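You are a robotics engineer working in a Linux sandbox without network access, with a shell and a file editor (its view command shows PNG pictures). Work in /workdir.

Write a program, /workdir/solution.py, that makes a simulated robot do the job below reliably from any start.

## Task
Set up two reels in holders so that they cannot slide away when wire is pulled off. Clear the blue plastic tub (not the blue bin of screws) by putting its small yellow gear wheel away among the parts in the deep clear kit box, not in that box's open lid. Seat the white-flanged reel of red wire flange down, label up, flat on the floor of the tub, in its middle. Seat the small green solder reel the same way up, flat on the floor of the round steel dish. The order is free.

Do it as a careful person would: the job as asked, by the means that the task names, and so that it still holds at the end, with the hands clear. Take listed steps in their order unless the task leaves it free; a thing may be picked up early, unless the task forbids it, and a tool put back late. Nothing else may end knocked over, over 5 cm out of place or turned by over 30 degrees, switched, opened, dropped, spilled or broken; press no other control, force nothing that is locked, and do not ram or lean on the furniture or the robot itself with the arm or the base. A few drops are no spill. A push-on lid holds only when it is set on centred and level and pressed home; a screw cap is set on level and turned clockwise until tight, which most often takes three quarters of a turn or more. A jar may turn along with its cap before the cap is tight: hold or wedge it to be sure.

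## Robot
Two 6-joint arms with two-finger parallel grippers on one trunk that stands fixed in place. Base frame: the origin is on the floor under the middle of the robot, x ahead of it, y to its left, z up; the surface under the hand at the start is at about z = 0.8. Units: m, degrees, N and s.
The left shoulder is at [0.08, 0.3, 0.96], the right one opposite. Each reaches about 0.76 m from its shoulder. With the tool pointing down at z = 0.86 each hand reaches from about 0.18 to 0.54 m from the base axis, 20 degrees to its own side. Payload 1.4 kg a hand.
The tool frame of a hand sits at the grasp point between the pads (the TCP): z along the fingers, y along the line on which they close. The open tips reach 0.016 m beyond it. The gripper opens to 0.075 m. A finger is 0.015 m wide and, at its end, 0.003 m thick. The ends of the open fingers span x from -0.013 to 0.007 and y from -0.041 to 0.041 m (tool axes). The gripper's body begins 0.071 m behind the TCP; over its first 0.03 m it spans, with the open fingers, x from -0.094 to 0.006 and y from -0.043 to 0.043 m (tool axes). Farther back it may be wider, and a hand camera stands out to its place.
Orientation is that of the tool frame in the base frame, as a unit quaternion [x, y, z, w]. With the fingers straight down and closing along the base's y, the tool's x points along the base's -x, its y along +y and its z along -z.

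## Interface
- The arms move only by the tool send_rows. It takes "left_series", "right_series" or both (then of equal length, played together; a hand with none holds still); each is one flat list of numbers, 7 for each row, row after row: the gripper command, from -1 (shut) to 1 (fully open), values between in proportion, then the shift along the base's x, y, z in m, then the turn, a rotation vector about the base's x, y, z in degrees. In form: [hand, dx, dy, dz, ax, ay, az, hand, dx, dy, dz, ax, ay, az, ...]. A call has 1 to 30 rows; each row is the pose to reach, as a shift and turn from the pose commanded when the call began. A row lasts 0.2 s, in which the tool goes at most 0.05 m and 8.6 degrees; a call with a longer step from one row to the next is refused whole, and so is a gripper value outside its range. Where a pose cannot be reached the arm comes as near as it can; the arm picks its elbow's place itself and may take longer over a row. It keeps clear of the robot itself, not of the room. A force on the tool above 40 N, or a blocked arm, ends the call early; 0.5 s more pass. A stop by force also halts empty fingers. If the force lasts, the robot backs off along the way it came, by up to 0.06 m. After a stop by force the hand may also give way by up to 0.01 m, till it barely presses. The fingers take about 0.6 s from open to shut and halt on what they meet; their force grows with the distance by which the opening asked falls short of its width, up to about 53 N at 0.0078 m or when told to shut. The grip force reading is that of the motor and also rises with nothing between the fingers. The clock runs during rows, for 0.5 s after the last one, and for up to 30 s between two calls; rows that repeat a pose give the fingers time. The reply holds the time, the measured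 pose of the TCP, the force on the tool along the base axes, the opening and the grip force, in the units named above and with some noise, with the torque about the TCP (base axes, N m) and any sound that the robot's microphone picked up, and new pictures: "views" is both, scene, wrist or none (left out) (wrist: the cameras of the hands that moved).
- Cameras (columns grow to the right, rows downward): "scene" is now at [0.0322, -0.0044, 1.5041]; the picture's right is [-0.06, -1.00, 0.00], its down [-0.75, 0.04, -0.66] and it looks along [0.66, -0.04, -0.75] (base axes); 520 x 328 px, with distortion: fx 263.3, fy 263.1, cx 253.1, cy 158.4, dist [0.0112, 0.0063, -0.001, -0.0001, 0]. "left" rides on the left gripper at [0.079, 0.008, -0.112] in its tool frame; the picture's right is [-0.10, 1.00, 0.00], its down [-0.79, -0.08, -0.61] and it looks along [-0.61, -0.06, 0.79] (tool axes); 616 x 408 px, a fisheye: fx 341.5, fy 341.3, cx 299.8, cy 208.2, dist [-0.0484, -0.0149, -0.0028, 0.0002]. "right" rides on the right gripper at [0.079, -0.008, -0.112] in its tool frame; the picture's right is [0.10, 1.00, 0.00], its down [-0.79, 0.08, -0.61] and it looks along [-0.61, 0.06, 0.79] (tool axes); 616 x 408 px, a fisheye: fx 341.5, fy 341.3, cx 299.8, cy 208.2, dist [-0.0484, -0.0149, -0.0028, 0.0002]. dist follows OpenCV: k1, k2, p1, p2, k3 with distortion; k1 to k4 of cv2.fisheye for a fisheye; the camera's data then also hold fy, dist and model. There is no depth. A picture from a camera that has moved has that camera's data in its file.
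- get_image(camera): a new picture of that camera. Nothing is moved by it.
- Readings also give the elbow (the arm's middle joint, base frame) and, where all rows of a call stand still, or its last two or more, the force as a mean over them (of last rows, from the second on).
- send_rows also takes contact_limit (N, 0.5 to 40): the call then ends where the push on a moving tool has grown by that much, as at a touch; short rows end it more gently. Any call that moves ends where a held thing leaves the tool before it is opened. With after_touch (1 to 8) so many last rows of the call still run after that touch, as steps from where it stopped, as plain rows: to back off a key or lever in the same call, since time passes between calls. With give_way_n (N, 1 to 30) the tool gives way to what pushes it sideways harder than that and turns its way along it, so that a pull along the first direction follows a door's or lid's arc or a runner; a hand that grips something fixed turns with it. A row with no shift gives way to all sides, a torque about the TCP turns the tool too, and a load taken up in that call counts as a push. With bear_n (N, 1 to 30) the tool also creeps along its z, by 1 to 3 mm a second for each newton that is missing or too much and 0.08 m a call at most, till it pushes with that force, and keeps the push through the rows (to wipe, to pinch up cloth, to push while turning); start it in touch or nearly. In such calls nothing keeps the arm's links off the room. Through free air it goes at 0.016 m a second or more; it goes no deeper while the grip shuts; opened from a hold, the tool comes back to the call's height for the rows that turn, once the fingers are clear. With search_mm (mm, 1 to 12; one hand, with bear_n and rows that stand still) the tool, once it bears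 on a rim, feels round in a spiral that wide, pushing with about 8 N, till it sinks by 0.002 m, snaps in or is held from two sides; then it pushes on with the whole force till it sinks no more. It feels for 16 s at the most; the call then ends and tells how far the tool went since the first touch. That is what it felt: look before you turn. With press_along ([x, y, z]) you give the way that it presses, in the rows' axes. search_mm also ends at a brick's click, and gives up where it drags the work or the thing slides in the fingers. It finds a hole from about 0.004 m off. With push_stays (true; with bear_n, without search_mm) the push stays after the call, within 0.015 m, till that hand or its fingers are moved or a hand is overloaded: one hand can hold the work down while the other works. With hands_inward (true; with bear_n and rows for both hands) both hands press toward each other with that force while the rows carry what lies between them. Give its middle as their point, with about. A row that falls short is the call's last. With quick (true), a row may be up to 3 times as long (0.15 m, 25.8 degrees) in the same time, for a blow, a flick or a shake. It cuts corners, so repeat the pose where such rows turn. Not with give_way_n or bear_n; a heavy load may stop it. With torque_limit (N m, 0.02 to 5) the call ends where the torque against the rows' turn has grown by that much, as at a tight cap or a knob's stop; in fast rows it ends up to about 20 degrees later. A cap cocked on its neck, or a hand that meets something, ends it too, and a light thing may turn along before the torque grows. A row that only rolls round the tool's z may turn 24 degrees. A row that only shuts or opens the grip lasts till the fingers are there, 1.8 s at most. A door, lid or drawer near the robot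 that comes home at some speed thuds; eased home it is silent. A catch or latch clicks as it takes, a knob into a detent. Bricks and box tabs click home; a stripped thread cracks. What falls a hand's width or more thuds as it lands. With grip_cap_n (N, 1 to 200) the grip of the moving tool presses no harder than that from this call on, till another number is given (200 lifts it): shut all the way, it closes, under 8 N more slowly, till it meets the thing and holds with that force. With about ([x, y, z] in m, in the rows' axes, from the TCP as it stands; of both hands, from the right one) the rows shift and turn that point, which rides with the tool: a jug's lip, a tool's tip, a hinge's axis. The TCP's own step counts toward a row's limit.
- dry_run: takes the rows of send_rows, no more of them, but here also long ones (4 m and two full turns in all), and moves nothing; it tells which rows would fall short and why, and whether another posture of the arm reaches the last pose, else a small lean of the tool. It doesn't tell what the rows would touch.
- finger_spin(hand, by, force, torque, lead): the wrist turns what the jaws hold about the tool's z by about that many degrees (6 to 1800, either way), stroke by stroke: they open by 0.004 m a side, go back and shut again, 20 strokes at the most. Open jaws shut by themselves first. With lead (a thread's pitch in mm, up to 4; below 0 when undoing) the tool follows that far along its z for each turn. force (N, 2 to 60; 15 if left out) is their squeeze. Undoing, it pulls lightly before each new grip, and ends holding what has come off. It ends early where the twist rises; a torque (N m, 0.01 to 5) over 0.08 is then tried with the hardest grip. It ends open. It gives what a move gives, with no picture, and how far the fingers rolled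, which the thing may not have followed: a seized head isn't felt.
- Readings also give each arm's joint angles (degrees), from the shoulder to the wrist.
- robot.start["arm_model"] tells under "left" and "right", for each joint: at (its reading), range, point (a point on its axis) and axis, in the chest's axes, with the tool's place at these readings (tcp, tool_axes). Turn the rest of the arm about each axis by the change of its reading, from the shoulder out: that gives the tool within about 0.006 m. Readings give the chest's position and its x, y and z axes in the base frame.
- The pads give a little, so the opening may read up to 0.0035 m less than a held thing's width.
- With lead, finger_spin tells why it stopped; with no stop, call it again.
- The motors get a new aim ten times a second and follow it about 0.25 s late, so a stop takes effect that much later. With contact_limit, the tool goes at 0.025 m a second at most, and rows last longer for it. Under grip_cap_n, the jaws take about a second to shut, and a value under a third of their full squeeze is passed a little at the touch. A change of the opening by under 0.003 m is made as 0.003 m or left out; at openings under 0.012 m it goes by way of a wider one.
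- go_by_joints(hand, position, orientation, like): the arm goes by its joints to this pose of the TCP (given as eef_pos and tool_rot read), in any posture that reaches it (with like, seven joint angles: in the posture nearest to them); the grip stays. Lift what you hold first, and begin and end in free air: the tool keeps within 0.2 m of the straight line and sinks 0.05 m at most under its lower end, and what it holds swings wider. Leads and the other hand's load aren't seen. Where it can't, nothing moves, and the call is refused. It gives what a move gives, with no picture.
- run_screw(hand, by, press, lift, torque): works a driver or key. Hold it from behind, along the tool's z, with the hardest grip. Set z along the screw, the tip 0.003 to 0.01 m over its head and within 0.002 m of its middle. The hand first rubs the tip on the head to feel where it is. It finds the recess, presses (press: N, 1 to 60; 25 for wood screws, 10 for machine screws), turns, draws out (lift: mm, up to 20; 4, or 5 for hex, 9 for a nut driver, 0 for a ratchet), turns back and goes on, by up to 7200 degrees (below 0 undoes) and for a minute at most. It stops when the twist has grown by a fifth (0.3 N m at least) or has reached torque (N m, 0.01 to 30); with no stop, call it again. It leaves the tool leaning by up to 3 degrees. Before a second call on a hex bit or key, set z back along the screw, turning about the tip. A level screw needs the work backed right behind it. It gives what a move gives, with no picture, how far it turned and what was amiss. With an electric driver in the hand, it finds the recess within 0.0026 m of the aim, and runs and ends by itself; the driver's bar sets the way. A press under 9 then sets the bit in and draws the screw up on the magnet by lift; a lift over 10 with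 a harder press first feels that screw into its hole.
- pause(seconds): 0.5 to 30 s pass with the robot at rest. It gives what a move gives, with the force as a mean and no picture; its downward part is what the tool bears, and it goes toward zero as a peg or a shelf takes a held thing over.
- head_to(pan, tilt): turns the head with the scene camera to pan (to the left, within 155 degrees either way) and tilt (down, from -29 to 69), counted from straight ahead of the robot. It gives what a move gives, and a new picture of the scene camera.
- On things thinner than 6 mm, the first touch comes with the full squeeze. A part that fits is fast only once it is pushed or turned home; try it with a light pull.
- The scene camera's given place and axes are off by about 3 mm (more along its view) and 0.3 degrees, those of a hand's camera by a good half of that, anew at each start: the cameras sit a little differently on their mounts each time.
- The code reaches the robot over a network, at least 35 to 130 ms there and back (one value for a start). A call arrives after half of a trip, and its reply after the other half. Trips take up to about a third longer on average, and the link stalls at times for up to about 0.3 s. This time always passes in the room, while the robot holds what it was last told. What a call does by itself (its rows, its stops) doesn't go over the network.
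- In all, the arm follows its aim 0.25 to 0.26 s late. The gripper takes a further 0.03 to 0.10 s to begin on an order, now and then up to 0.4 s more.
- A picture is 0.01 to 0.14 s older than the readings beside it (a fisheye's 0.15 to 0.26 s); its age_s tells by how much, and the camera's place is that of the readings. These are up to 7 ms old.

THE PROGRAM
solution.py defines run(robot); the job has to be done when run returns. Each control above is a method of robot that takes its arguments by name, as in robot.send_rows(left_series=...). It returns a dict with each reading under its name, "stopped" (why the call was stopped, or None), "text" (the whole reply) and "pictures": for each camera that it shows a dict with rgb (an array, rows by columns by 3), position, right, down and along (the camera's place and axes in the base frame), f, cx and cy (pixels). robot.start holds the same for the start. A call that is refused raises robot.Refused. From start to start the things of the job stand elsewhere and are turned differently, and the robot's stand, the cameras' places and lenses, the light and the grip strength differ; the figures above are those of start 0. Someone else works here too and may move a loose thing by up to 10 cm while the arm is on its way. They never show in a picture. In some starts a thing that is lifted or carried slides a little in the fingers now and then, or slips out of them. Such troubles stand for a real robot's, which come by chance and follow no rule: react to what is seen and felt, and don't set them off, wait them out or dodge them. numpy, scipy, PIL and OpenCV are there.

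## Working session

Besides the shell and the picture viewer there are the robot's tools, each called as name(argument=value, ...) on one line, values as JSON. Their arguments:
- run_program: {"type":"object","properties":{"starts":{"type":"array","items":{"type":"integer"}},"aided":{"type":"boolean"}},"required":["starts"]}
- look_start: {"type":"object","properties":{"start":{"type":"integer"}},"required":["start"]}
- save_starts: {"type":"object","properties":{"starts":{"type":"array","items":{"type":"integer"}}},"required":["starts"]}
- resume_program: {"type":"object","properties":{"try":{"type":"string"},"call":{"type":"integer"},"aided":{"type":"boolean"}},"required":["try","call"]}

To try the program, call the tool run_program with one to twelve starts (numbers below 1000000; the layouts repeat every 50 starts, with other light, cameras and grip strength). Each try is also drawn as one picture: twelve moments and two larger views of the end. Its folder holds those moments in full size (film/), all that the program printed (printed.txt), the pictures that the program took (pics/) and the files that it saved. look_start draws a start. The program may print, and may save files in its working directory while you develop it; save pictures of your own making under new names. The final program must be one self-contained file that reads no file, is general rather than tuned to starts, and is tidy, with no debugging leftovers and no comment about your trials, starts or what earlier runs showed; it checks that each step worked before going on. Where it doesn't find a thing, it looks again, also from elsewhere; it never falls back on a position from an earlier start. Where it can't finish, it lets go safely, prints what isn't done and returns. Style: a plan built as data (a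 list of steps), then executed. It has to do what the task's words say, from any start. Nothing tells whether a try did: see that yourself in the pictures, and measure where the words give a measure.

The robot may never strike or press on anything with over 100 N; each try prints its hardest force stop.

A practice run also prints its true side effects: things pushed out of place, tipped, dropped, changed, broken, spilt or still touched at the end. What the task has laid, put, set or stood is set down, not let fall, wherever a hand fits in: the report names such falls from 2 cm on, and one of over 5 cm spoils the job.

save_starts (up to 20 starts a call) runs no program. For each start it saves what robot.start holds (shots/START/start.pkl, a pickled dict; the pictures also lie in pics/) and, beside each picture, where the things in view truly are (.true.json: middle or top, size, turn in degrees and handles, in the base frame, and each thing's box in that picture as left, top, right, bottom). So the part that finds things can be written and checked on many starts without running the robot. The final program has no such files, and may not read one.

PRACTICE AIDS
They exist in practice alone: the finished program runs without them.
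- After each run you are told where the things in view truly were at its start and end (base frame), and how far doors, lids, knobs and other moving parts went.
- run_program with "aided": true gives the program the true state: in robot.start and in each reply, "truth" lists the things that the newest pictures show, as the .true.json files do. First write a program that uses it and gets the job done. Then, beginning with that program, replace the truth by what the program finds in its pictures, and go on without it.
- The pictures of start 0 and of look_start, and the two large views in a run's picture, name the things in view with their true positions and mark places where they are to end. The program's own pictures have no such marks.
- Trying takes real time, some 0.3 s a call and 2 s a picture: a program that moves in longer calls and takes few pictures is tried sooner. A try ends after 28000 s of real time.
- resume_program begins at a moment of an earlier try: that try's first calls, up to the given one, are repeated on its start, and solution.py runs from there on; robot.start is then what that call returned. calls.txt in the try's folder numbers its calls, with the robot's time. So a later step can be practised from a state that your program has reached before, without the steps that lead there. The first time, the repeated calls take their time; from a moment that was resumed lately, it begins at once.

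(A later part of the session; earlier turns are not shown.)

View /workdir/tmp/m.png

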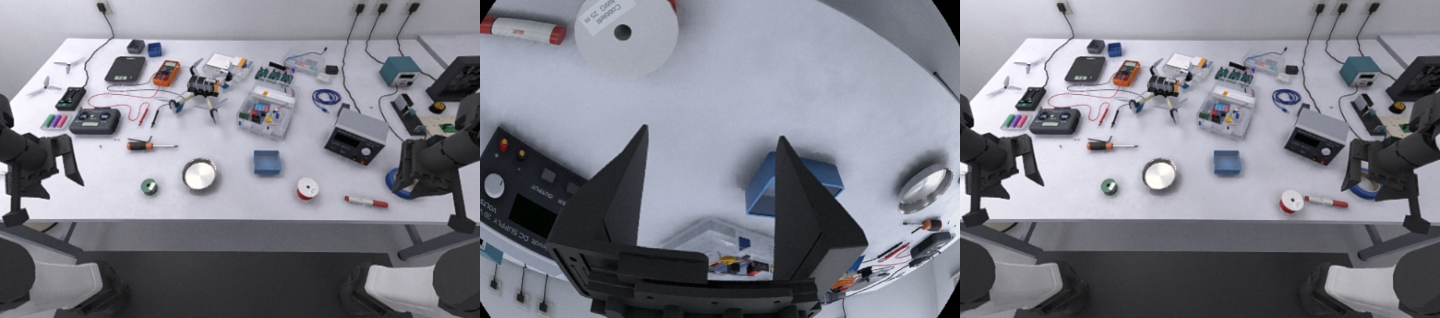

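View /workdir/tmp/m2.png

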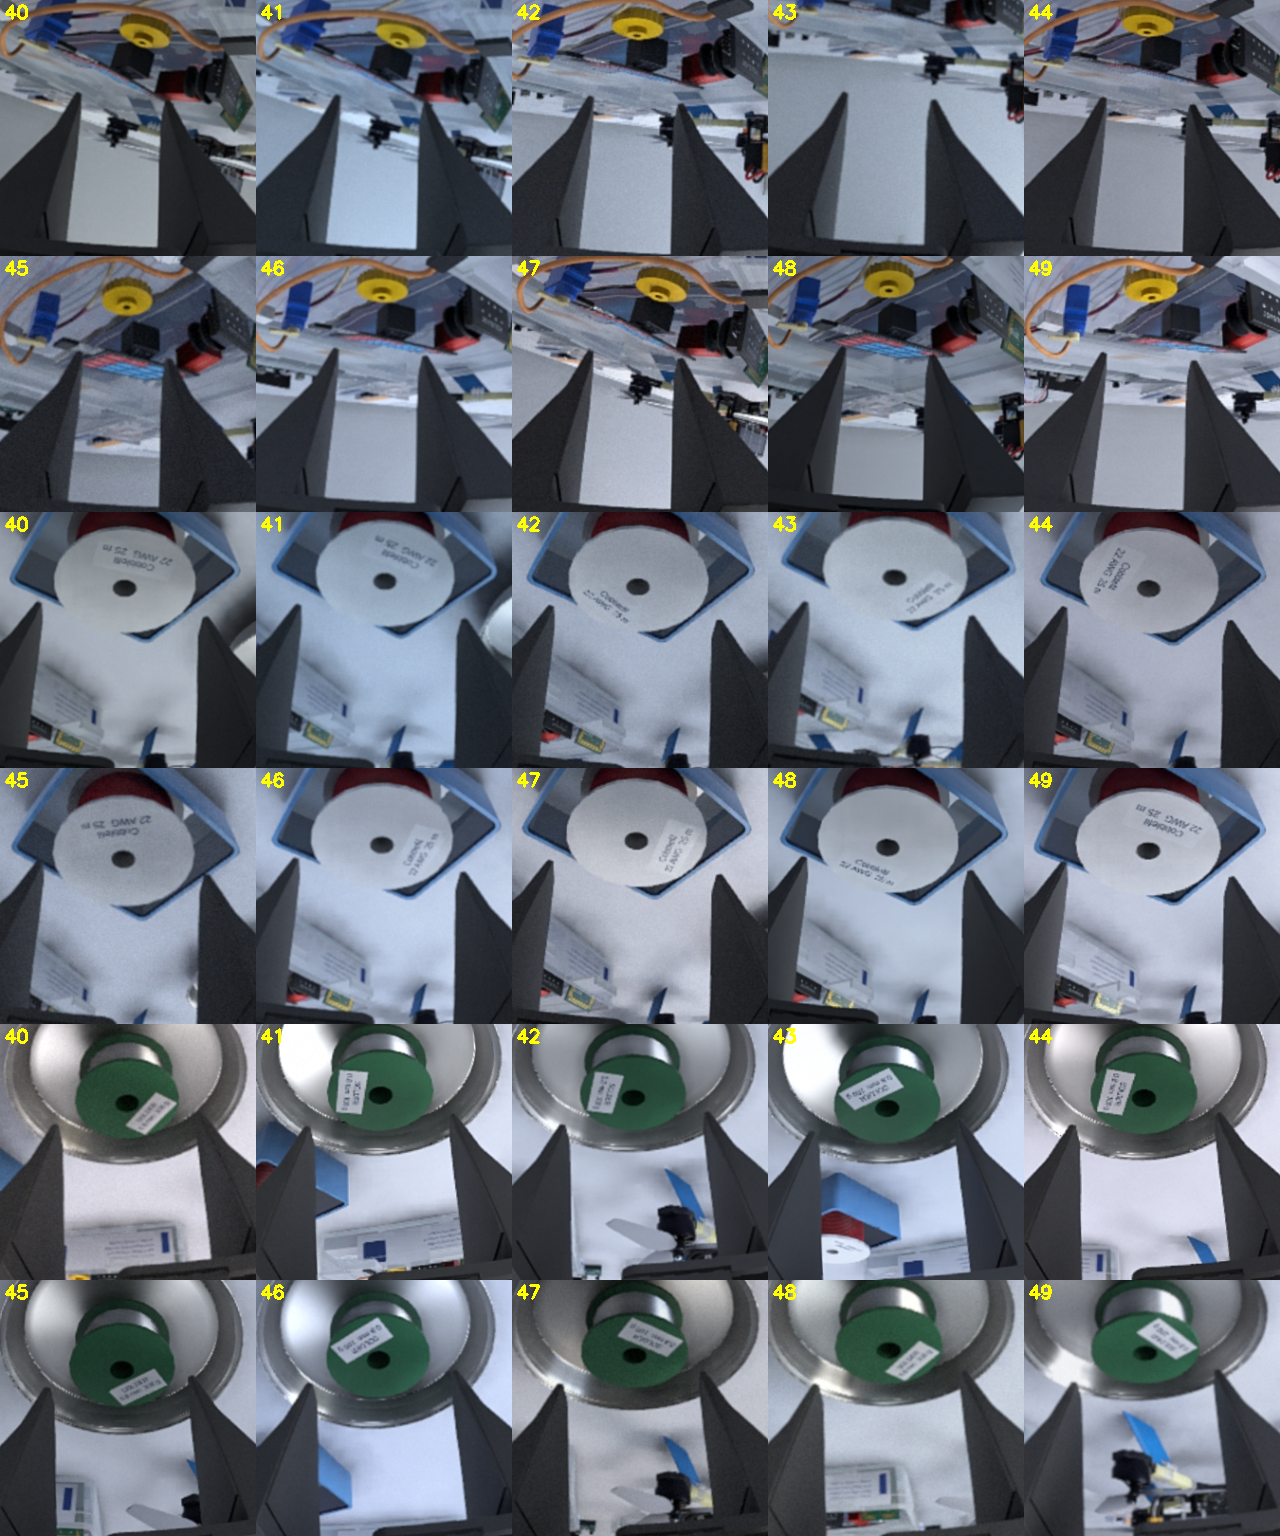

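run_program(starts=[1001,1006,1012,1013,1015,1016,1017,1018,1019,1021,1022,1024])

```text
start 1001: the program ran to its end; ended at 194 s after 194 calls; force stops 0; side effects: none; picture: runs/037_start1001/film.png
truly, at the start (base frame, m): gear wheel middle [0.48, -0.08, 0.809], turned -180.0 degrees; deep kit box middle [0.714, -0.085, 0.827], turned 157.0 degrees; wire reel middle [0.379, -0.276, 0.822], turned 101.0 degrees; plastic cell tub middle [0.48, -0.08, 0.818], turned -180.0 degrees; solder reel middle [0.307, 0.19, 0.813], turned 93.0 degrees; dish top [0.425, 0.069, 0.814], turned 73.0 degrees; marker pen middle [0.33, -0.41, 0.809], turned -100.0 degrees; voltage knob middle [0.483, -0.427, 0.884], turned to 0.0 degrees (shut 0.0, open 270.0); output button middle [0.521, -0.379, 0.829], slid to -0.0 (shut 0.0, open 0.003); supply power button middle [0.54, -0.346, 0.829], slid to -0.0 (shut 0.0, open 0.003); cross screwdriver middle [0.558, 0.385, 0.815], turned -87.0 degrees; bench power supply middle [0.561, -0.42, 0.864], turned -120.0 degrees; steel parts dish middle [0.425, 0.069, 0.815], turned 73.0 degrees; hex key middle [0.607, 0.455, 0.802], turned -100.0 degrees; masking tape middle [0.4, -0.57, 0.812], turned -180.0 degrees; deep kit box catch middle [0.601, -0.084, 0.854], turned to 90.0 degrees (shut 0.0, open 90.0)
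truly, at the end (base frame, m): gear wheel middle [0.676, -0.095, 0.843], turned -174.0 degrees; deep kit box middle [0.714, -0.085, 0.827], turned 157.0 degrees; wire reel middle [0.478, -0.073, 0.826], turned 135.0 degrees; plastic cell tub middle [0.48, -0.074, 0.818], turned 180.0 degrees; solder reel middle [0.426, 0.068, 0.827], turned 84.0 degrees; dish top [0.425, 0.069, 0.814], turned 73.0 degrees; marker pen middle [0.33, -0.41, 0.809], turned -100.0 degrees; voltage knob middle [0.483, -0.427, 0.884], turned to 0.0 degrees (shut 0.0, open 270.0); masking tape middle [0.4, -0.57, 0.812], turned -180.0 degrees; output button middle [0.521, -0.379, 0.829], slid to -0.0 (shut 0.0, open 0.003); bench power supply middle [0.561, -0.42, 0.864], turned -120.0 degrees; cross screwdriver middle [0.558, 0.385, 0.815], turned -87.0 degrees; wire offcut middle [0.382, -0.715, 0.802], turned -80.0 degrees; hex key middle [0.607, 0.455, 0.802], turned -100.0 degrees; steel parts dish middle [0.425, 0.069, 0.815], turned 73.0 degrees
truly, parts that move: voltage knob turns from 0 (shut) to 270 (open) degrees: 0 at the start, 0 to 0 on the way, 0 at the end; output button slides from 0 (shut) to 3 (open) mm: -0 at the start, -0 to -0 on the way, -0 at the end; supply power button slides from 0 (shut) to 3 (open) mm: -0 at the start, -0 to -0 on the way, -0 at the end; deep kit box catch turns from 0 (shut) to 90 (open) degrees: 90 at the start, 90 to 90 on the way, 90 at the end; deep kit box catch turns from 0 (shut) to 90 (open) degrees: 90 at the start, 90 to 90 on the way, 90 at the end; deep kit box catch turns from 0 (shut) to 90 (open) degrees: 90 at the start, 90 to 90 on the way, 90 at the end; thumb stick turns from -25 (shut) to 25 (open) degrees: -0 at the start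, -0 to -0 on the way, 0 at the end; servo horn turns from -90 (shut) to 90 (open) degrees: -0 at the start, -0 to -0 on the way, -0 at the end
all done

start 1006: the program ran to its end; ended at 200 s after 204 calls; force stops 0; side effects: none; picture: runs/037_start1006/film.png
truly, at the start (base frame, m): gear wheel middle [0.48, -0.13, 0.809], turned -180.0 degrees; deep kit box middle [0.714, -0.135, 0.827], turned 157.0 degrees; wire reel middle [0.501, -0.259, 0.822], turned -161.0 degrees; plastic cell tub middle [0.48, -0.13, 0.818], turned -180.0 degrees; solder reel middle [0.428, 0.294, 0.813], turned -165.0 degrees; dish top [0.535, 0.129, 0.814], turned -178.0 degrees; cross screwdriver middle [0.558, 0.335, 0.815], turned -87.0 degrees; marker pen middle [0.33, -0.46, 0.809], turned -100.0 degrees; voltage knob middle [0.483, -0.477, 0.884], turned to 0.0 degrees (shut 0.0, open 270.0); steel parts dish middle [0.535, 0.129, 0.815], turned -178.0 degrees; hex key middle [0.607, 0.405, 0.802], turned -100.0 degrees; bench power supply middle [0.561, -0.47, 0.864], turned -120.0 degrees; deep kit box catch middle [0.601, -0.134, 0.854], turned to 90.0 degrees (shut 0.0, open 90.0); servo plug middle [0.616, -0.138, 0.857], turned 167.0 degrees; servo lead middle [0.663, -0.186, 0.863]; servo horn middle [0.687, -0.191, 0.866], turned to -0.0 degrees (shut -90.0, open 90.0)
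truly, at the end (base frame, m): gear wheel middle [0.671, -0.145, 0.843], turned -166.0 degrees; deep kit box middle [0.714, -0.135, 0.827], turned 157.0 degrees; wire reel middle [0.479, -0.124, 0.826], turned -139.0 degrees; plastic cell tub middle [0.48, -0.124, 0.818], turned 180.0 degrees; solder reel middle [0.536, 0.128, 0.827], turned -175.0 degrees; dish top [0.535, 0.129, 0.814], turned -178.0 degrees; marker pen middle [0.33, -0.46, 0.809], turned -100.0 degrees; voltage knob middle [0.483, -0.477, 0.884], turned to 0.0 degrees (shut 0.0, open 270.0); output button middle [0.521, -0.429, 0.829], slid to -0.0 (shut 0.0, open 0.003); masking tape middle [0.4, -0.62, 0.812], turned -180.0 degrees; supply power button middle [0.54, -0.396, 0.829], slid to -0.0 (shut 0.0, open 0.003); bench power supply middle [0.561, -0.47, 0.864], turned -120.0 degrees; cross screwdriver middle [0.558, 0.335, 0.815], turned -87.0 degrees; hex key middle [0.607, 0.405, 0.802], turned -100.0 degrees; wire offcut middle [0.382, -0.765, 0.802], turned -80.0 degrees; wire offcut middle [0.451, -0.742, 0.802], turned -150.0 degrees
truly, parts that move: voltage knob turns from 0 (shut) to 270 (open) degrees: 0 at the start, 0 to 0 on the way, 0 at the end; deep kit box catch turns from 0 (shut) to 90 (open) degrees: 90 at the start, 90 to 90 on the way, 90 at the end; servo horn turns from -90 (shut) to 90 (open) degrees: -0 at the start, -0 to -0 on the way, -0 at the end; output button slides from 0 (shut) to 3 (open) mm: -0 at the start, -0 to -0 on the way, -0 at the end; deep kit box catch turns from 0 (shut) to 90 (open) degrees: 90 at the start, 90 to 90 on the way, 90 at the end; deep kit box catch turns from 0 (shut) to 90 (open) degrees: 90 at the start, 90 to 90 on the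 way, 90 at the end; thumb stick turns from -25 (shut) to 25 (open) degrees: -0 at the start, -0 to -0 on the way, -0 at the end; supply power button slides from 0 (shut) to 3 (open) mm: -0 at the start, -0 to -0 on the way, -0 at the end
all done

start 1012: the program ran to its end; ended at 194 s after 201 calls; force stops 0; side effects: none; picture: runs/037_start1012/film.png
truly, at the start (base frame, m): gear wheel middle [0.48, -0.08, 0.809], turned -180.0 degrees; deep kit box middle [0.714, -0.085, 0.827], turned 157.0 degrees; wire reel middle [0.358, -0.116, 0.822], turned 96.0 degrees; plastic cell tub middle [0.48, -0.08, 0.818], turned -180.0 degrees; solder reel middle [0.315, 0.118, 0.813], turned 94.0 degrees; dish top [0.45, 0.082, 0.814], turned -19.0 degrees; marker pen middle [0.33, -0.41, 0.809], turned -100.0 degrees; voltage knob middle [0.483, -0.427, 0.884], turned to 0.0 degrees (shut 0.0, open 270.0); output button middle [0.521, -0.379, 0.829], slid to -0.0 (shut 0.0, open 0.003); supply power button middle [0.54, -0.346, 0.829], slid to -0.0 (shut 0.0, open 0.003); cross screwdriver middle [0.558, 0.385, 0.815], turned -87.0 degrees; bench power supply middle [0.561, -0.42, 0.864], turned -120.0 degrees; steel parts dish middle [0.45, 0.082, 0.815], turned -19.0 degrees; hex key middle [0.607, 0.455, 0.802], turned -100.0 degrees; masking tape middle [0.4, -0.57, 0.812], turned -180.0 degrees; deep kit box catch middle [0.601, -0.084, 0.854], turned to 90.0 degrees (shut 0.0, open 90.0)
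truly, at the end (base frame, m): gear wheel middle [0.677, -0.097, 0.843], turned -169.0 degrees; deep kit box middle [0.714, -0.085, 0.827], turned 157.0 degrees; wire reel middle [0.481, -0.081, 0.826], turned 97.0 degrees; plastic cell tub middle [0.481, -0.079, 0.818], turned -180.0 degrees; solder reel middle [0.453, 0.083, 0.827], turned 86.0 degrees; dish top [0.45, 0.082, 0.814], turned -20.0 degrees; marker pen middle [0.33, -0.41, 0.809], turned -100.0 degrees; voltage knob middle [0.483, -0.427, 0.884], turned to 0.0 degrees (shut 0.0, open 270.0); masking tape middle [0.4, -0.57, 0.812], turned -180.0 degrees; output button middle [0.521, -0.379, 0.829], slid to -0.0 (shut 0.0, open 0.003); bench power supply middle [0.561, -0.42, 0.864], turned -120.0 degrees; supply power button middle [0.54, -0.346, 0.829], slid to -0.0 (shut 0.0, open 0.003); cross screwdriver middle [0.558, 0.385, 0.815], turned -87.0 degrees; wire offcut middle [0.382, -0.715, 0.802], turned -80.0 degrees; hex key middle [0.607, 0.455, 0.802], turned -100.0 degrees; steel parts dish middle [0.45, 0.082, 0.815], turned -20.0 degrees
truly, parts that move: voltage knob turns from 0 (shut) to 270 (open) degrees: 0 at the start, 0 to 0 on the way, 0 at the end; output button slides from 0 (shut) to 3 (open) mm: -0 at the start, -0 to -0 on the way, -0 at the end; supply power button slides from 0 (shut) to 3 (open) mm: -0 at the start, -0 to -0 on the way, -0 at the end; deep kit box catch turns from 0 (shut) to 90 (open) degrees: 90 at the start, 90 to 90 on the way, 90 at the end; servo horn turns from -90 (shut) to 90 (open) degrees: -0 at the start, -0 to -0 on the way, -0 at the end; deep kit box catch turns from 0 (shut) to 90 (open) degrees: 90 at the start, 90 to 90 on the way, 90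 at the end; deep kit box catch turns from 0 (shut) to 90 (open) degrees: 90 at the start, 90 to 90 on the way, 90 at the end; thumb stick turns from -25 (shut) to 25 (open) degrees: -0 at the start, -0 to -0 on the way, 0 at the end
all done

start 1013: the program ran to its end; ended at 219 s after 213 calls; force stops 0; side effects: none; picture: runs/037_start1013/film.png
truly, at the start (base frame, m): gear wheel middle [0.53, -0.03, 0.809], turned -180.0 degrees; deep kit box middle [0.764, -0.035, 0.827], turned 157.0 degrees; wire reel middle [0.404, -0.079, 0.822], turned 78.0 degrees; plastic cell tub middle [0.53, -0.03, 0.818], turned -180.0 degrees; dish top [0.479, 0.251, 0.814], turned 4.0 degrees; marker pen middle [0.38, -0.36, 0.809], turned -100.0 degrees; steel parts dish middle [0.479, 0.251, 0.815], turned 4.0 degrees; output button middle [0.571, -0.329, 0.829], slid to -0.0 (shut 0.0, open 0.003); supply power button middle [0.59, -0.296, 0.829], slid to -0.0 (shut 0.0, open 0.003); bench power supply middle [0.611, -0.37, 0.864], turned -120.0 degrees; masking tape middle [0.45, -0.52, 0.812], turned -180.0 degrees; cross screwdriver middle [0.608, 0.435, 0.815], turned -87.0 degrees; hex key middle [0.657, 0.505, 0.802], turned -100.0 degrees; wire offcut middle [0.501, -0.642, 0.802], turned -150.0 degrees; deep kit box catch middle [0.651, -0.034, 0.854], turned to 90.0 degrees (shut 0.0, open 90.0); propeller nut middle [0.751, 0.19, 0.879], turned -180.0 degrees
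truly, at the end (base frame, m): gear wheel middle [0.73, -0.048, 0.843], turned -169.0 degrees; deep kit box middle [0.763, -0.034, 0.827], turned 157.0 degrees; wire reel middle [0.532, -0.024, 0.826], turned 80.0 degrees; plastic cell tub middle [0.532, -0.023, 0.818], turned 180.0 degrees; solder reel middle [0.477, 0.251, 0.827], turned -129.0 degrees; dish top [0.479, 0.251, 0.814], turned 5.0 degrees; marker pen middle [0.38, -0.36, 0.809], turned -100.0 degrees; masking tape middle [0.45, -0.52, 0.812], turned -180.0 degrees; voltage knob middle [0.533, -0.377, 0.884], turned to 0.0 degrees (shut 0.0, open 270.0); steel parts dish middle [0.479, 0.251, 0.815], turned 5.0 degrees; wire offcut middle [0.432, -0.665, 0.802], turned -80.0 degrees; output button middle [0.571, -0.329, 0.829], slid to -0.0 (shut 0.0, open 0.003); bench power supply middle [0.611, -0.37, 0.864], turned -120.0 degrees; supply power button middle [0.59, -0.296, 0.829], slid to -0.0 (shut 0.0, open 0.003); cross screwdriver middle [0.608, 0.435, 0.815], turned -87.0 degrees
truly, parts that move: output button slides from 0 (shut) to 3 (open) mm: -0 at the start, -0 to -0 on the way, -0 at the end; supply power button slides from 0 (shut) to 3 (open) mm: -0 at the start, -0 to -0 on the way, -0 at the end; deep kit box catch turns from 0 (shut) to 90 (open) degrees: 90 at the start, 90 to 90 on the way, 90 at the end; voltage knob turns from 0 (shut) to 270 (open) degrees: 0 at the start, 0 to 0 on the way, 0 at the end; deep kit box catch turns from 0 (shut) to 90 (open) degrees: 90 at the start, 90 to 90 on the way, 90 at the end; deep kit box catch turns from 0 (shut) to 90 (open) degrees: 90 at the start, 90 to 90 on the way, 90 at the end; thumb stick turns from -25 (shut) to 25 (open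) degrees: -0 at the start, -0 to -0 on the way, 0 at the end; servo horn turns from -90 (shut) to 90 (open) degrees: -0 at the start, -0 to -0 on the way, -0 at the end
all done

start 1015: the program ran to its end; ended at 194 s after 194 calls; force stops 0; side effects: none; picture: runs/037_start1015/film.png
truly, at the start (base frame, m): gear wheel middle [0.48, -0.08, 0.809], turned -180.0 degrees; deep kit box middle [0.714, -0.085, 0.827], turned 157.0 degrees; wire reel middle [0.354, -0.133, 0.822], turned 124.0 degrees; plastic cell tub middle [0.48, -0.08, 0.818], turned -180.0 degrees; solder reel middle [0.357, 0.251, 0.813], turned 107.0 degrees; dish top [0.482, 0.075, 0.814], turned 43.0 degrees; marker pen middle [0.33, -0.41, 0.809], turned -100.0 degrees; voltage knob middle [0.483, -0.427, 0.884], turned to 0.0 degrees (shut 0.0, open 270.0); output button middle [0.521, -0.379, 0.829], slid to -0.0 (shut 0.0, open 0.003); supply power button middle [0.54, -0.346, 0.829], slid to -0.0 (shut 0.0, open 0.003); cross screwdriver middle [0.558, 0.385, 0.815], turned -87.0 degrees; bench power supply middle [0.561, -0.42, 0.864], turned -120.0 degrees; steel parts dish middle [0.482, 0.075, 0.815], turned 43.0 degrees; hex key middle [0.607, 0.455, 0.802], turned -100.0 degrees; masking tape middle [0.4, -0.57, 0.812], turned -180.0 degrees; deep kit box catch middle [0.601, -0.084, 0.854], turned to 90.0 degrees (shut 0.0, open 90.0)
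truly, at the end (base frame, m): gear wheel middle [0.676, -0.095, 0.843], turned -173.0 degrees; deep kit box middle [0.714, -0.085, 0.827], turned 157.0 degrees; wire reel middle [0.48, -0.075, 0.826], turned 127.0 degrees; plastic cell tub middle [0.481, -0.074, 0.818], turned 180.0 degrees; solder reel middle [0.483, 0.075, 0.827], turned 84.0 degrees; dish top [0.482, 0.075, 0.814], turned 43.0 degrees; marker pen middle [0.33, -0.41, 0.809], turned -100.0 degrees; voltage knob middle [0.483, -0.427, 0.884], turned to 0.0 degrees (shut 0.0, open 270.0); masking tape middle [0.4, -0.57, 0.812], turned -180.0 degrees; output button middle [0.521, -0.379, 0.829], slid to -0.0 (shut 0.0, open 0.003); bench power supply middle [0.561, -0.42, 0.864], turned -120.0 degrees; supply power button middle [0.54, -0.346, 0.829], slid to -0.0 (shut 0.0, open 0.003); cross screwdriver middle [0.558, 0.385, 0.815], turned -87.0 degrees; wire offcut middle [0.382, -0.715, 0.802], turned -80.0 degrees; hex key middle [0.607, 0.455, 0.802], turned -100.0 degrees; wire offcut middle [0.451, -0.692, 0.802], turned -150.0 degrees
truly, parts that move: voltage knob turns from 0 (shut) to 270 (open) degrees: 0 at the start, 0 to 0 on the way, 0 at the end; output button slides from 0 (shut) to 3 (open) mm: -0 at the start, -0 to -0 on the way, -0 at the end; supply power button slides from 0 (shut) to 3 (open) mm: -0 at the start, -0 to -0 on the way, -0 at the end; deep kit box catch turns from 0 (shut) to 90 (open) degrees: 90 at the start, 90 to 90 on the way, 90 at the end; deep kit box catch turns from 0 (shut) to 90 (open) degrees: 90 at the start, 90 to 90 on the way, 90 at the end; deep kit box catch turns from 0 (shut) to 90 (open) degrees: 90 at the start, 90 to 90 on the way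, 90 at the end; thumb stick turns from -25 (shut) to 25 (open) degrees: -0 at the start, -0 to -0 on the way, -0 at the end; servo horn turns from -90 (shut) to 90 (open) degrees: -0 at the start, -0 to -0 on the way, -0 at the end
all done

start 1016: the program ran to its end; ended at 275 s after 269 calls; force stops 0; side effects: none; picture: runs/037_start1016/film.png
truly, at the start (base frame, m): gear wheel middle [0.53, -0.13, 0.809], turned -180.0 degrees; deep kit box middle [0.764, -0.135, 0.827], turned 157.0 degrees; wire reel middle [0.4, -0.178, 0.822], turned 79.0 degrees; plastic cell tub middle [0.53, -0.13, 0.818], turned -180.0 degrees; solder reel middle [0.352, 0.114, 0.813], turned 0.0 degrees; dish top [0.597, 0.145, 0.814], turned -174.0 degrees; marker pen middle [0.38, -0.46, 0.809], turned -100.0 degrees; supply power button middle [0.59, -0.396, 0.829], slid to -0.0 (shut 0.0, open 0.003); output button middle [0.571, -0.429, 0.829], slid to -0.0 (shut 0.0, open 0.003); voltage knob middle [0.533, -0.477, 0.884], turned to 0.0 degrees (shut 0.0, open 270.0); cross screwdriver middle [0.608, 0.335, 0.815], turned -87.0 degrees; steel parts dish middle [0.597, 0.145, 0.815], turned -174.0 degrees; hex key middle [0.657, 0.405, 0.802], turned -100.0 degrees; bench power supply middle [0.611, -0.47, 0.864], turned -120.0 degrees; deep kit box catch middle [0.651, -0.134, 0.854], turned to 90.0 degrees (shut 0.0, open 90.0); servo plug middle [0.666, -0.138, 0.857], turned 167.0 degrees
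truly, at the end (base frame, m): gear wheel middle [0.73, -0.148, 0.843], turned 180.0 degrees; deep kit box middle [0.764, -0.135, 0.827], turned 157.0 degrees; wire reel middle [0.533, -0.125, 0.826], turned 94.0 degrees; plastic cell tub middle [0.534, -0.123, 0.818], turned 180.0 degrees; solder reel middle [0.599, 0.147, 0.827], turned 17.0 degrees; dish top [0.597, 0.145, 0.814], turned -174.0 degrees; marker pen middle [0.38, -0.46, 0.809], turned -100.0 degrees; voltage knob middle [0.533, -0.477, 0.884], turned to 0.0 degrees (shut 0.0, open 270.0); masking tape middle [0.45, -0.62, 0.812], turned -180.0 degrees; output button middle [0.571, -0.429, 0.829], slid to -0.0 (shut 0.0, open 0.003); supply power button middle [0.59, -0.396, 0.829], slid to -0.0 (shut 0.0, open 0.003); bench power supply middle [0.611, -0.47, 0.864], turned -120.0 degrees; cross screwdriver middle [0.608, 0.335, 0.815], turned -87.0 degrees; wire offcut middle [0.432, -0.765, 0.802], turned -80.0 degrees; hex key middle [0.657, 0.405, 0.802], turned -100.0 degrees
truly, parts that move: supply power button slides from 0 (shut) to 3 (open) mm: -0 at the start, -0 to -0 on the way, -0 at the end; output button slides from 0 (shut) to 3 (open) mm: -0 at the start, -0 to -0 on the way, -0 at the end; voltage knob turns from 0 (shut) to 270 (open) degrees: 0 at the start, 0 to 0 on the way, 0 at the end; deep kit box catch turns from 0 (shut) to 90 (open) degrees: 90 at the start, 90 to 90 on the way, 90 at the end; deep kit box catch turns from 0 (shut) to 90 (open) degrees: 90 at the start, 90 to 90 on the way, 90 at the end; deep kit box catch turns from 0 (shut) to 90 (open) degrees: 90 at the start, 90 to 90 on the way, 90 at the end; thumb stick turns from -25 (shut) to 25 (open) degrees: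 -0 at the start, -0 to -0 on the way, -0 at the end; servo horn turns from -90 (shut) to 90 (open) degrees: -0 at the start, -0 to -0 on the way, -0 at the end
wire reel in the tub, try 1: the wire reel slipped out of the fingers
all done

start 1017: the program ran to its end; ended at 256 s after 254 calls; force stops 0; side effects: none; picture: runs/037_start1017/film.png
truly, at the start (base frame, m): gear wheel middle [0.48, -0.08, 0.809], turned -180.0 degrees; deep kit box middle [0.714, -0.085, 0.827], turned 157.0 degrees; wire reel middle [0.336, -0.168, 0.822], turned -149.0 degrees; plastic cell tub middle [0.48, -0.08, 0.818], turned -180.0 degrees; solder reel middle [0.479, 0.283, 0.813], turned 10.0 degrees; dish top [0.473, 0.09, 0.814], turned 103.0 degrees; marker pen middle [0.33, -0.41, 0.809], turned -100.0 degrees; voltage knob middle [0.483, -0.427, 0.884], turned to 0.0 degrees (shut 0.0, open 270.0); output button middle [0.521, -0.379, 0.829], slid to -0.0 (shut 0.0, open 0.003); supply power button middle [0.54, -0.346, 0.829], slid to -0.0 (shut 0.0, open 0.003); cross screwdriver middle [0.558, 0.385, 0.815], turned -87.0 degrees; bench power supply middle [0.561, -0.42, 0.864], turned -120.0 degrees; steel parts dish middle [0.473, 0.09, 0.815], turned 103.0 degrees; hex key middle [0.607, 0.455, 0.802], turned -100.0 degrees; masking tape middle [0.4, -0.57, 0.812], turned -180.0 degrees; deep kit box catch middle [0.601, -0.084, 0.854], turned to 90.0 degrees (shut 0.0, open 90.0)
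truly, at the end (base frame, m): gear wheel middle [0.673, -0.095, 0.843], turned -172.0 degrees; deep kit box middle [0.714, -0.085, 0.827], turned 157.0 degrees; wire reel middle [0.476, -0.075, 0.826], turned -104.0 degrees; plastic cell tub middle [0.478, -0.073, 0.818], turned 180.0 degrees; solder reel middle [0.473, 0.089, 0.827], turned -14.0 degrees; dish top [0.473, 0.09, 0.814], turned 103.0 degrees; marker pen middle [0.33, -0.41, 0.809], turned -100.0 degrees; voltage knob middle [0.483, -0.427, 0.884], turned to 0.0 degrees (shut 0.0, open 270.0); masking tape middle [0.4, -0.57, 0.812], turned -180.0 degrees; output button middle [0.521, -0.379, 0.829], slid to -0.0 (shut 0.0, open 0.003); bench power supply middle [0.561, -0.42, 0.864], turned -120.0 degrees; supply power button middle [0.54, -0.346, 0.829], slid to -0.0 (shut 0.0, open 0.003); cross screwdriver middle [0.558, 0.385, 0.815], turned -87.0 degrees; wire offcut middle [0.382, -0.715, 0.802], turned -80.0 degrees; hex key middle [0.607, 0.455, 0.802], turned -100.0 degrees; wire offcut middle [0.451, -0.692, 0.802], turned -150.0 degrees
truly, parts that move: voltage knob turns from 0 (shut) to 270 (open) degrees: 0 at the start, 0 to 0 on the way, 0 at the end; output button slides from 0 (shut) to 3 (open) mm: -0 at the start, -0 to -0 on the way, -0 at the end; supply power button slides from 0 (shut) to 3 (open) mm: -0 at the start, -0 to -0 on the way, -0 at the end; deep kit box catch turns from 0 (shut) to 90 (open) degrees: 90 at the start, 90 to 90 on the way, 90 at the end; deep kit box catch turns from 0 (shut) to 90 (open) degrees: 90 at the start, 90 to 90 on the way, 90 at the end; deep kit box catch turns from 0 (shut) to 90 (open) degrees: 90 at the start, 90 to 90 on the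 way, 90 at the end; thumb stick turns from -25 (shut) to 25 (open) degrees: -0 at the start, -0 to -0 on the way, -0 at the end; servo horn turns from -90 (shut) to 90 (open) degrees: -0 at the start, -0 to -0 on the way, -0 at the end
wire reel in the tub, try 1: the wire reel slipped out of the fingers
wire reel in the tub, try 2: the wire reel doesn't show in the right hand's camera
all done

start 1018: the program ran to its end; ended at 205 s after 202 calls; force stops 0; side effects: none; picture: runs/037_start1018/film.png
truly, at the start (base frame, m): gear wheel middle [0.48, -0.08, 0.809], turned -180.0 degrees; deep kit box middle [0.714, -0.085, 0.827], turned 157.0 degrees; wire reel middle [0.334, -0.164, 0.822], turned 80.0 degrees; plastic cell tub middle [0.48, -0.08, 0.818], turned -180.0 degrees; solder reel middle [0.351, 0.073, 0.813], turned -4.0 degrees; dish top [0.433, 0.222, 0.814], turned -15.0 degrees; steel parts dish middle [0.433, 0.222, 0.815], turned -15.0 degrees; marker pen middle [0.33, -0.41, 0.809], turned -100.0 degrees; voltage knob middle [0.483, -0.427, 0.884], turned to 0.0 degrees (shut 0.0, open 270.0); supply power button middle [0.54, -0.346, 0.829], slid to -0.0 (shut 0.0, open 0.003); cross screwdriver middle [0.558, 0.385, 0.815], turned -87.0 degrees; bench power supply middle [0.561, -0.42, 0.864], turned -120.0 degrees; hex key middle [0.607, 0.455, 0.802], turned -100.0 degrees; masking tape middle [0.4, -0.57, 0.812], turned -180.0 degrees; deep kit box catch middle [0.601, -0.084, 0.854], turned to 90.0 degrees (shut 0.0, open 90.0); servo plug middle [0.616, -0.088, 0.857], turned 167.0 degrees
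truly, at the end (base frame, m): gear wheel middle [0.677, -0.094, 0.843], turned -151.0 degrees; deep kit box middle [0.714, -0.085, 0.827], turned 157.0 degrees; wire reel middle [0.479, -0.075, 0.826], turned 87.0 degrees; plastic cell tub middle [0.479, -0.073, 0.818], turned 180.0 degrees; solder reel middle [0.436, 0.225, 0.827], turned -12.0 degrees; dish top [0.433, 0.222, 0.814], turned -15.0 degrees; marker pen middle [0.33, -0.41, 0.809], turned -100.0 degrees; voltage knob middle [0.483, -0.427, 0.884], turned to 0.0 degrees (shut 0.0, open 270.0); masking tape middle [0.4, -0.57, 0.812], turned -180.0 degrees; output button middle [0.521, -0.379, 0.829], slid to -0.0 (shut 0.0, open 0.003); steel parts dish middle [0.433, 0.222, 0.815], turned -15.0 degrees; bench power supply middle [0.561, -0.42, 0.864], turned -120.0 degrees; supply power button middle [0.54, -0.346, 0.829], slid to -0.0 (shut 0.0, open 0.003); cross screwdriver middle [0.558, 0.385, 0.815], turned -87.0 degrees; wire offcut middle [0.382, -0.715, 0.802], turned -80.0 degrees; hex key middle [0.607, 0.455, 0.802], turned -100.0 degrees
truly, parts that move: voltage knob turns from 0 (shut) to 270 (open) degrees: 0 at the start, 0 to 0 on the way, 0 at the end; supply power button slides from 0 (shut) to 3 (open) mm: -0 at the start, -0 to -0 on the way, -0 at the end; deep kit box catch turns from 0 (shut) to 90 (open) degrees: 90 at the start, 90 to 90 on the way, 90 at the end; servo horn turns from -90 (shut) to 90 (open) degrees: -0 at the start, -0 to -0 on the way, -0 at the end; deep kit box catch turns from 0 (shut) to 90 (open) degrees: 90 at the start, 90 to 90 on the way, 90 at the end; deep kit box catch turns from 0 (shut) to 90 (open) degrees: 90 at the start, 90 to 90 on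 the way, 90 at the end; thumb stick turns from -25 (shut) to 25 (open) degrees: -0 at the start, -0 to -0 on the way, -0 at the end; output button slides from 0 (shut) to 3 (open) mm: -0 at the start, -0 to -0 on the way, -0 at the end
all done

start 1019: the program ran to its end; ended at 210 s after 206 calls; force stops 0; side effects: none; picture: runs/037_start1019/film.png
truly, at the start (base frame, m): gear wheel middle [0.53, -0.08, 0.809], turned -180.0 degrees; deep kit box middle [0.764, -0.085, 0.827], turned 157.0 degrees; wire reel middle [0.355, -0.234, 0.822], turned 94.0 degrees; plastic cell tub middle [0.53, -0.08, 0.818], turned -180.0 degrees; solder reel middle [0.409, 0.228, 0.813], turned -174.0 degrees; dish top [0.53, 0.171, 0.814], turned -76.0 degrees; marker pen middle [0.38, -0.41, 0.809], turned -100.0 degrees; voltage knob middle [0.533, -0.427, 0.884], turned to 0.0 degrees (shut 0.0, open 270.0); steel parts dish middle [0.53, 0.171, 0.815], turned -76.0 degrees; supply power button middle [0.59, -0.346, 0.829], slid to -0.0 (shut 0.0, open 0.003); cross screwdriver middle [0.608, 0.385, 0.815], turned -87.0 degrees; bench power supply middle [0.611, -0.42, 0.864], turned -120.0 degrees; masking tape middle [0.45, -0.57, 0.812], turned -180.0 degrees; hex key middle [0.657, 0.455, 0.802], turned -100.0 degrees; deep kit box catch middle [0.651, -0.084, 0.854], turned to 90.0 degrees (shut 0.0, open 90.0); servo plug middle [0.666, -0.088, 0.857], turned 167.0 degrees
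truly, at the end (base frame, m): gear wheel middle [0.726, -0.099, 0.843], turned -176.0 degrees; deep kit box middle [0.764, -0.085, 0.827], turned 157.0 degrees; wire reel middle [0.528, -0.074, 0.826], turned 117.0 degrees; plastic cell tub middle [0.531, -0.074, 0.818], turned 180.0 degrees; solder reel middle [0.528, 0.172, 0.827], turned 173.0 degrees; dish top [0.53, 0.171, 0.814], turned -76.0 degrees; marker pen middle [0.38, -0.41, 0.809], turned -100.0 degrees; voltage knob middle [0.533, -0.427, 0.884], turned to 0.0 degrees (shut 0.0, open 270.0); masking tape middle [0.45, -0.57, 0.812], turned -180.0 degrees; output button middle [0.571, -0.379, 0.829], slid to -0.0 (shut 0.0, open 0.003); bench power supply middle [0.611, -0.42, 0.864], turned -120.0 degrees; supply power button middle [0.59, -0.346, 0.829], slid to -0.0 (shut 0.0, open 0.003); cross screwdriver middle [0.608, 0.385, 0.815], turned -87.0 degrees; wire offcut middle [0.432, -0.715, 0.802], turned -80.0 degrees; steel parts dish middle [0.53, 0.171, 0.815], turned -76.0 degrees; hex key middle [0.657, 0.455, 0.802], turned -100.0 degrees
truly, parts that move: voltage knob turns from 0 (shut) to 270 (open) degrees: 0 at the start, 0 to 0 on the way, 0 at the end; supply power button slides from 0 (shut) to 3 (open) mm: -0 at the start, -0 to -0 on the way, -0 at the end; deep kit box catch turns from 0 (shut) to 90 (open) degrees: 90 at the start, 90 to 90 on the way, 90 at the end; servo horn turns from -90 (shut) to 90 (open) degrees: -0 at the start, -0 to -0 on the way, -0 at the end; deep kit box catch turns from 0 (shut) to 90 (open) degrees: 90 at the start, 90 to 90 on the way, 90 at the end; deep kit box catch turns from 0 (shut) to 90 (open) degrees: 90 at the start, 90 to 90 on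 the way, 90 at the end; thumb stick turns from -25 (shut) to 25 (open) degrees: -0 at the start, -0 to -0 on the way, -0 at the end; output button slides from 0 (shut) to 3 (open) mm: -0 at the start, -0 to -0 on the way, -0 at the end
all done

start 1021: the program ran to its end; ended at 203 s after 203 calls; force stops 0; side effects: none; picture: runs/037_start1021/film.png
truly, at the start (base frame, m): gear wheel middle [0.53, -0.08, 0.809], turned -180.0 degrees; deep kit box middle [0.764, -0.085, 0.827], turned 157.0 degrees; wire reel middle [0.446, -0.235, 0.822], turned 65.0 degrees; plastic cell tub middle [0.53, -0.08, 0.818], turned -180.0 degrees; solder reel middle [0.42, 0.066, 0.813], turned -143.0 degrees; dish top [0.57, 0.192, 0.814], turned -96.0 degrees; marker pen middle [0.38, -0.41, 0.809], turned -100.0 degrees; voltage knob middle [0.533, -0.427, 0.884], turned to 0.0 degrees (shut 0.0, open 270.0); output button middle [0.571, -0.379, 0.829], slid to -0.0 (shut 0.0, open 0.003); supply power button middle [0.59, -0.346, 0.829], slid to -0.0 (shut 0.0, open 0.003); steel parts dish middle [0.57, 0.192, 0.815], turned -96.0 degrees; cross screwdriver middle [0.608, 0.385, 0.815], turned -87.0 degrees; bench power supply middle [0.611, -0.42, 0.864], turned -120.0 degrees; masking tape middle [0.45, -0.57, 0.812], turned -180.0 degrees; hex key middle [0.657, 0.455, 0.802], turned -100.0 degrees; deep kit box catch middle [0.651, -0.084, 0.854], turned to 90.0 degrees (shut 0.0, open 90.0)
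truly, at the end (base frame, m): gear wheel middle [0.728, -0.092, 0.843], turned -161.0 degrees; deep kit box middle [0.762, -0.084, 0.827], turned 157.0 degrees; wire reel middle [0.534, -0.074, 0.826], turned 82.0 degrees; plastic cell tub middle [0.531, -0.073, 0.818], turned 180.0 degrees; solder reel middle [0.57, 0.194, 0.827], turned -111.0 degrees; dish top [0.57, 0.192, 0.814], turned -96.0 degrees; marker pen middle [0.38, -0.41, 0.809], turned -100.0 degrees; voltage knob middle [0.533, -0.427, 0.884], turned to 0.0 degrees (shut 0.0, open 270.0); masking tape middle [0.45, -0.57, 0.812], turned -180.0 degrees; output button middle [0.571, -0.379, 0.829], slid to -0.0 (shut 0.0, open 0.003); bench power supply middle [0.611, -0.42, 0.864], turned -120.0 degrees; cross screwdriver middle [0.608, 0.385, 0.815], turned -87.0 degrees; wire offcut middle [0.432, -0.715, 0.802], turned -80.0 degrees; steel parts dish middle [0.57, 0.192, 0.815], turned -96.0 degrees; hex key middle [0.657, 0.455, 0.802], turned -100.0 degrees
truly, parts that move: voltage knob turns from 0 (shut) to 270 (open) degrees: 0 at the start, 0 to 0 on the way, 0 at the end; output button slides from 0 (shut) to 3 (open) mm: -0 at the start, -0 to -0 on the way, -0 at the end; supply power button slides from 0 (shut) to 3 (open) mm: -0 at the start, -0 to -0 on the way, -0 at the end; deep kit box catch turns from 0 (shut) to 90 (open) degrees: 90 at the start, 90 to 90 on the way, 90 at the end; deep kit box catch turns from 0 (shut) to 90 (open) degrees: 90 at the start, 90 to 90 on the way, 90 at the end; deep kit box catch turns from 0 (shut) to 90 (open) degrees: 90 at the start, 90 to 90 on the way, 90 at the end; thumb stick turns from -25 (shut) to 25 (open) degrees: -0 at the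 start, -0 to -0 on the way, 0 at the end; servo horn turns from -90 (shut) to 90 (open) degrees: -0 at the start, -0 to -0 on the way, -0 at the end
all done

start 1022: the program ran to its end; ended at 300 s after 309 calls; force stops 0; side effects: dish was pushed out of place; picture: runs/037_start1022/film.png
truly, at the start (base frame, m): gear wheel middle [0.53, -0.13, 0.809], turned -180.0 degrees; deep kit box middle [0.764, -0.135, 0.827], turned 157.0 degrees; wire reel middle [0.441, -0.295, 0.822], turned -1.0 degrees; plastic cell tub middle [0.53, -0.13, 0.818], turned -180.0 degrees; solder reel middle [0.43, 0.172, 0.813], turned 128.0 degrees; dish top [0.489, 0.027, 0.814], turned 73.0 degrees; marker pen middle [0.38, -0.46, 0.809], turned -100.0 degrees; supply power button middle [0.59, -0.396, 0.829], slid to -0.0 (shut 0.0, open 0.003); output button middle [0.571, -0.429, 0.829], slid to -0.0 (shut 0.0, open 0.003); voltage knob middle [0.533, -0.477, 0.884], turned to 0.0 degrees (shut 0.0, open 270.0); cross screwdriver middle [0.608, 0.335, 0.815], turned -87.0 degrees; hex key middle [0.657, 0.405, 0.802], turned -100.0 degrees; bench power supply middle [0.611, -0.47, 0.864], turned -120.0 degrees; steel parts dish middle [0.489, 0.027, 0.815], turned 73.0 degrees; deep kit box catch middle [0.651, -0.134, 0.854], turned to 90.0 degrees (shut 0.0, open 90.0); servo plug middle [0.666, -0.138, 0.857], turned 167.0 degrees
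truly, at the end (base frame, m): gear wheel middle [0.728, -0.147, 0.843], turned -173.0 degrees; deep kit box middle [0.764, -0.135, 0.827], turned 157.0 degrees; wire reel middle [0.533, -0.146, 0.826], turned 30.0 degrees; plastic cell tub middle [0.536, -0.149, 0.818], turned -173.0 degrees; solder reel middle [0.509, -0.038, 0.827], turned 97.0 degrees; dish top [0.509, -0.036, 0.814], turned 62.0 degrees; marker pen middle [0.38, -0.46, 0.809], turned -100.0 degrees; voltage knob middle [0.533, -0.477, 0.884], turned to 0.0 degrees (shut 0.0, open 270.0); masking tape middle [0.45, -0.62, 0.812], turned -180.0 degrees; output button middle [0.571, -0.429, 0.829], slid to -0.0 (shut 0.0, open 0.003); bench power supply middle [0.611, -0.47, 0.864], turned -120.0 degrees; cross screwdriver middle [0.608, 0.335, 0.815], turned -87.0 degrees; hex key middle [0.657, 0.405, 0.802], turned -100.0 degrees; wire offcut middle [0.432, -0.765, 0.802], turned -80.0 degrees
truly, parts that move: supply power button slides from 0 (shut) to 3 (open) mm: -0 at the start, -0 to -0 on the way, -0 at the end; output button slides from 0 (shut) to 3 (open) mm: -0 at the start, -0 to -0 on the way, -0 at the end; voltage knob turns from 0 (shut) to 270 (open) degrees: 0 at the start, 0 to 0 on the way, 0 at the end; deep kit box catch turns from 0 (shut) to 90 (open) degrees: 90 at the start, 90 to 90 on the way, 90 at the end; deep kit box catch turns from 0 (shut) to 90 (open) degrees: 90 at the start, 90 to 90 on the way, 90 at the end; deep kit box catch turns from 0 (shut) to 90 (open) degrees: 90 at the start, 90 to 90 on the way, 90 at the end; thumb stick turns from -25 (shut) to 25 (open) degrees: -0 at the start, -0 to -0 on the way, -0 at the end; servo horn turns from -90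 (shut) to 90 (open) degrees: -0 at the start, -0 to -0 on the way, -0 at the end
solder reel in the dish, try 1: the hand can't get at the dish
solder reel in the dish, try 2: the solder reel slipped out of the fingers
all done

start 1024: the program ran to its end; ended at 201 s after 197 calls; force stops 0; side effects: none; picture: runs/037_start1024/film.png
truly, at the start (base frame, m): gear wheel middle [0.48, -0.08, 0.809], turned -180.0 degrees; deep kit box middle [0.714, -0.085, 0.827], turned 157.0 degrees; wire reel middle [0.424, -0.251, 0.822], turned -124.0 degrees; plastic cell tub middle [0.48, -0.08, 0.818], turned -180.0 degrees; solder reel middle [0.367, 0.308, 0.813], turned 64.0 degrees; dish top [0.379, 0.159, 0.814], turned -150.0 degrees; marker pen middle [0.33, -0.41, 0.809], turned -100.0 degrees; voltage knob middle [0.483, -0.427, 0.884], turned to 0.0 degrees (shut 0.0, open 270.0); supply power button middle [0.54, -0.346, 0.829], slid to -0.0 (shut 0.0, open 0.003); steel parts dish middle [0.379, 0.159, 0.815], turned -150.0 degrees; cross screwdriver middle [0.558, 0.385, 0.815], turned -87.0 degrees; bench power supply middle [0.561, -0.42, 0.864], turned -120.0 degrees; hex key middle [0.607, 0.455, 0.802], turned -100.0 degrees; masking tape middle [0.4, -0.57, 0.812], turned -180.0 degrees; deep kit box catch middle [0.601, -0.084, 0.854], turned to 90.0 degrees (shut 0.0, open 90.0); servo plug middle [0.616, -0.088, 0.857], turned 167.0 degrees
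truly, at the end (base frame, m): gear wheel middle [0.658, -0.087, 0.843], turned 173.0 degrees; deep kit box middle [0.714, -0.085, 0.827], turned 157.0 degrees; wire reel middle [0.48, -0.077, 0.826], turned -98.0 degrees; plastic cell tub middle [0.481, -0.077, 0.818], turned 180.0 degrees; solder reel middle [0.38, 0.16, 0.827], turned 34.0 degrees; dish top [0.379, 0.159, 0.814], turned -150.0 degrees; marker pen middle [0.33, -0.41, 0.809], turned -100.0 degrees; voltage knob middle [0.483, -0.427, 0.884], turned to 0.0 degrees (shut 0.0, open 270.0); masking tape middle [0.4, -0.57, 0.812], turned -180.0 degrees; output button middle [0.521, -0.379, 0.829], slid to -0.0 (shut 0.0, open 0.003); bench power supply middle [0.561, -0.42, 0.864], turned -120.0 degrees; supply power button middle [0.54, -0.346, 0.829], slid to -0.0 (shut 0.0, open 0.003); steel parts dish middle [0.379, 0.159, 0.815], turned -150.0 degrees; cross screwdriver middle [0.558, 0.385, 0.815], turned -87.0 degrees; wire offcut middle [0.382, -0.715, 0.802], turned -80.0 degrees; hex key middle [0.607, 0.455, 0.802], turned -100.0 degrees
truly, parts that move: voltage knob turns from 0 (shut) to 270 (open) degrees: 0 at the start, 0 to 0 on the way, 0 at the end; supply power button slides from 0 (shut) to 3 (open) mm: -0 at the start, -0 to -0 on the way, -0 at the end; deep kit box catch turns from 0 (shut) to 90 (open) degrees: 90 at the start, 90 to 90 on the way, 90 at the end; deep kit box catch turns from 0 (shut) to 90 (open) degrees: 90 at the start, 90 to 90 on the way, 90 at the end; deep kit box catch turns from 0 (shut) to 90 (open) degrees: 90 at the start, 90 to 90 on the way, 90 at the end; thumb stick turns from -25 (shut) to 25 (open) degrees: -0 at the start, -0 to -0 on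 the way, -0 at the end; servo horn turns from -90 (shut) to 90 (open) degrees: -0 at the start, -0 to -0 on the way, -0 at the end; output button slides from 0 (shut) to 3 (open) mm: -0 at the start, -0 to -0 on the way, -0 at the end
all done
```

```bash
cd /workdir; ls runs/037_start1022/pics | grep png | tr '\n' ' '; echo; grep -E "get_image|head_to" runs/037_start1022/calls.txt | awk '{printf "%s:%ss:%s ",$1,$2,substr($4,1,1)}'
```

```text
000_left.png 000_right.png 000_scene.png 007_scene.png 011_right.png 021_right.png 028_right.png 039_right.png 051_right.png 059_right.png 084_right.png 088_scene.png 092_right.png 101_right.png 107_right.png 115_right.png 125_right.png 134_right.png 139_right.png 143_right.png 155_right.png 160_scene.png 163_left.png 172_left.png 179_left.png 186_left.png 194_left.png 226_scene.png 229_left.png 232_left.png 234_left.png 240_left.png 248_left.png 255_left.png 262_left.png 276_scene.png 279_left.png 282_left.png 284_left.png 290_left.png 298_left.png 303_left.png 310_left.png 317_left.png 322_left.png 326_left.png 329_left.png 339_left.png 343_scene.png 
6:9.2s:h 9:16.0s:g 18:22.7s:g 24:26.7s:g 34:36.0s:g 44:44.9s:g 51:49.9s:g 73:71.7s:g 76:78.6s:h 79:84.9s:g 87:90.7s:g 93:94.6s:g 100:99.9s:g 108:107.5s:g 116:113.3s:g 121:116.5s:g 124:120.6s:g 135:129.2s:g 139:136.2s:h 142:142.8s:g 150:148.8s:g 156:152.7s:g 163:158.0s:g 170:164.5s:g 199:197.0s:h 202:203.4s:g 205:206.2s:g 207:207.1s:g 212:211.0s:g 220:216.7s:g 226:220.6s:g 233:225.9s:g 246:239.5s:h 249:245.7s:g 252:248.4s:g 254:249.3s:g 259:253.8s:g 267:259.5s:g 272:262.7s:g 278:267.2s:g 285:275.0s:g 290:278.9s:g 293:280.9s:g 296:284.5s:g 306:292.3s:g 309:300.0s:h 
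```

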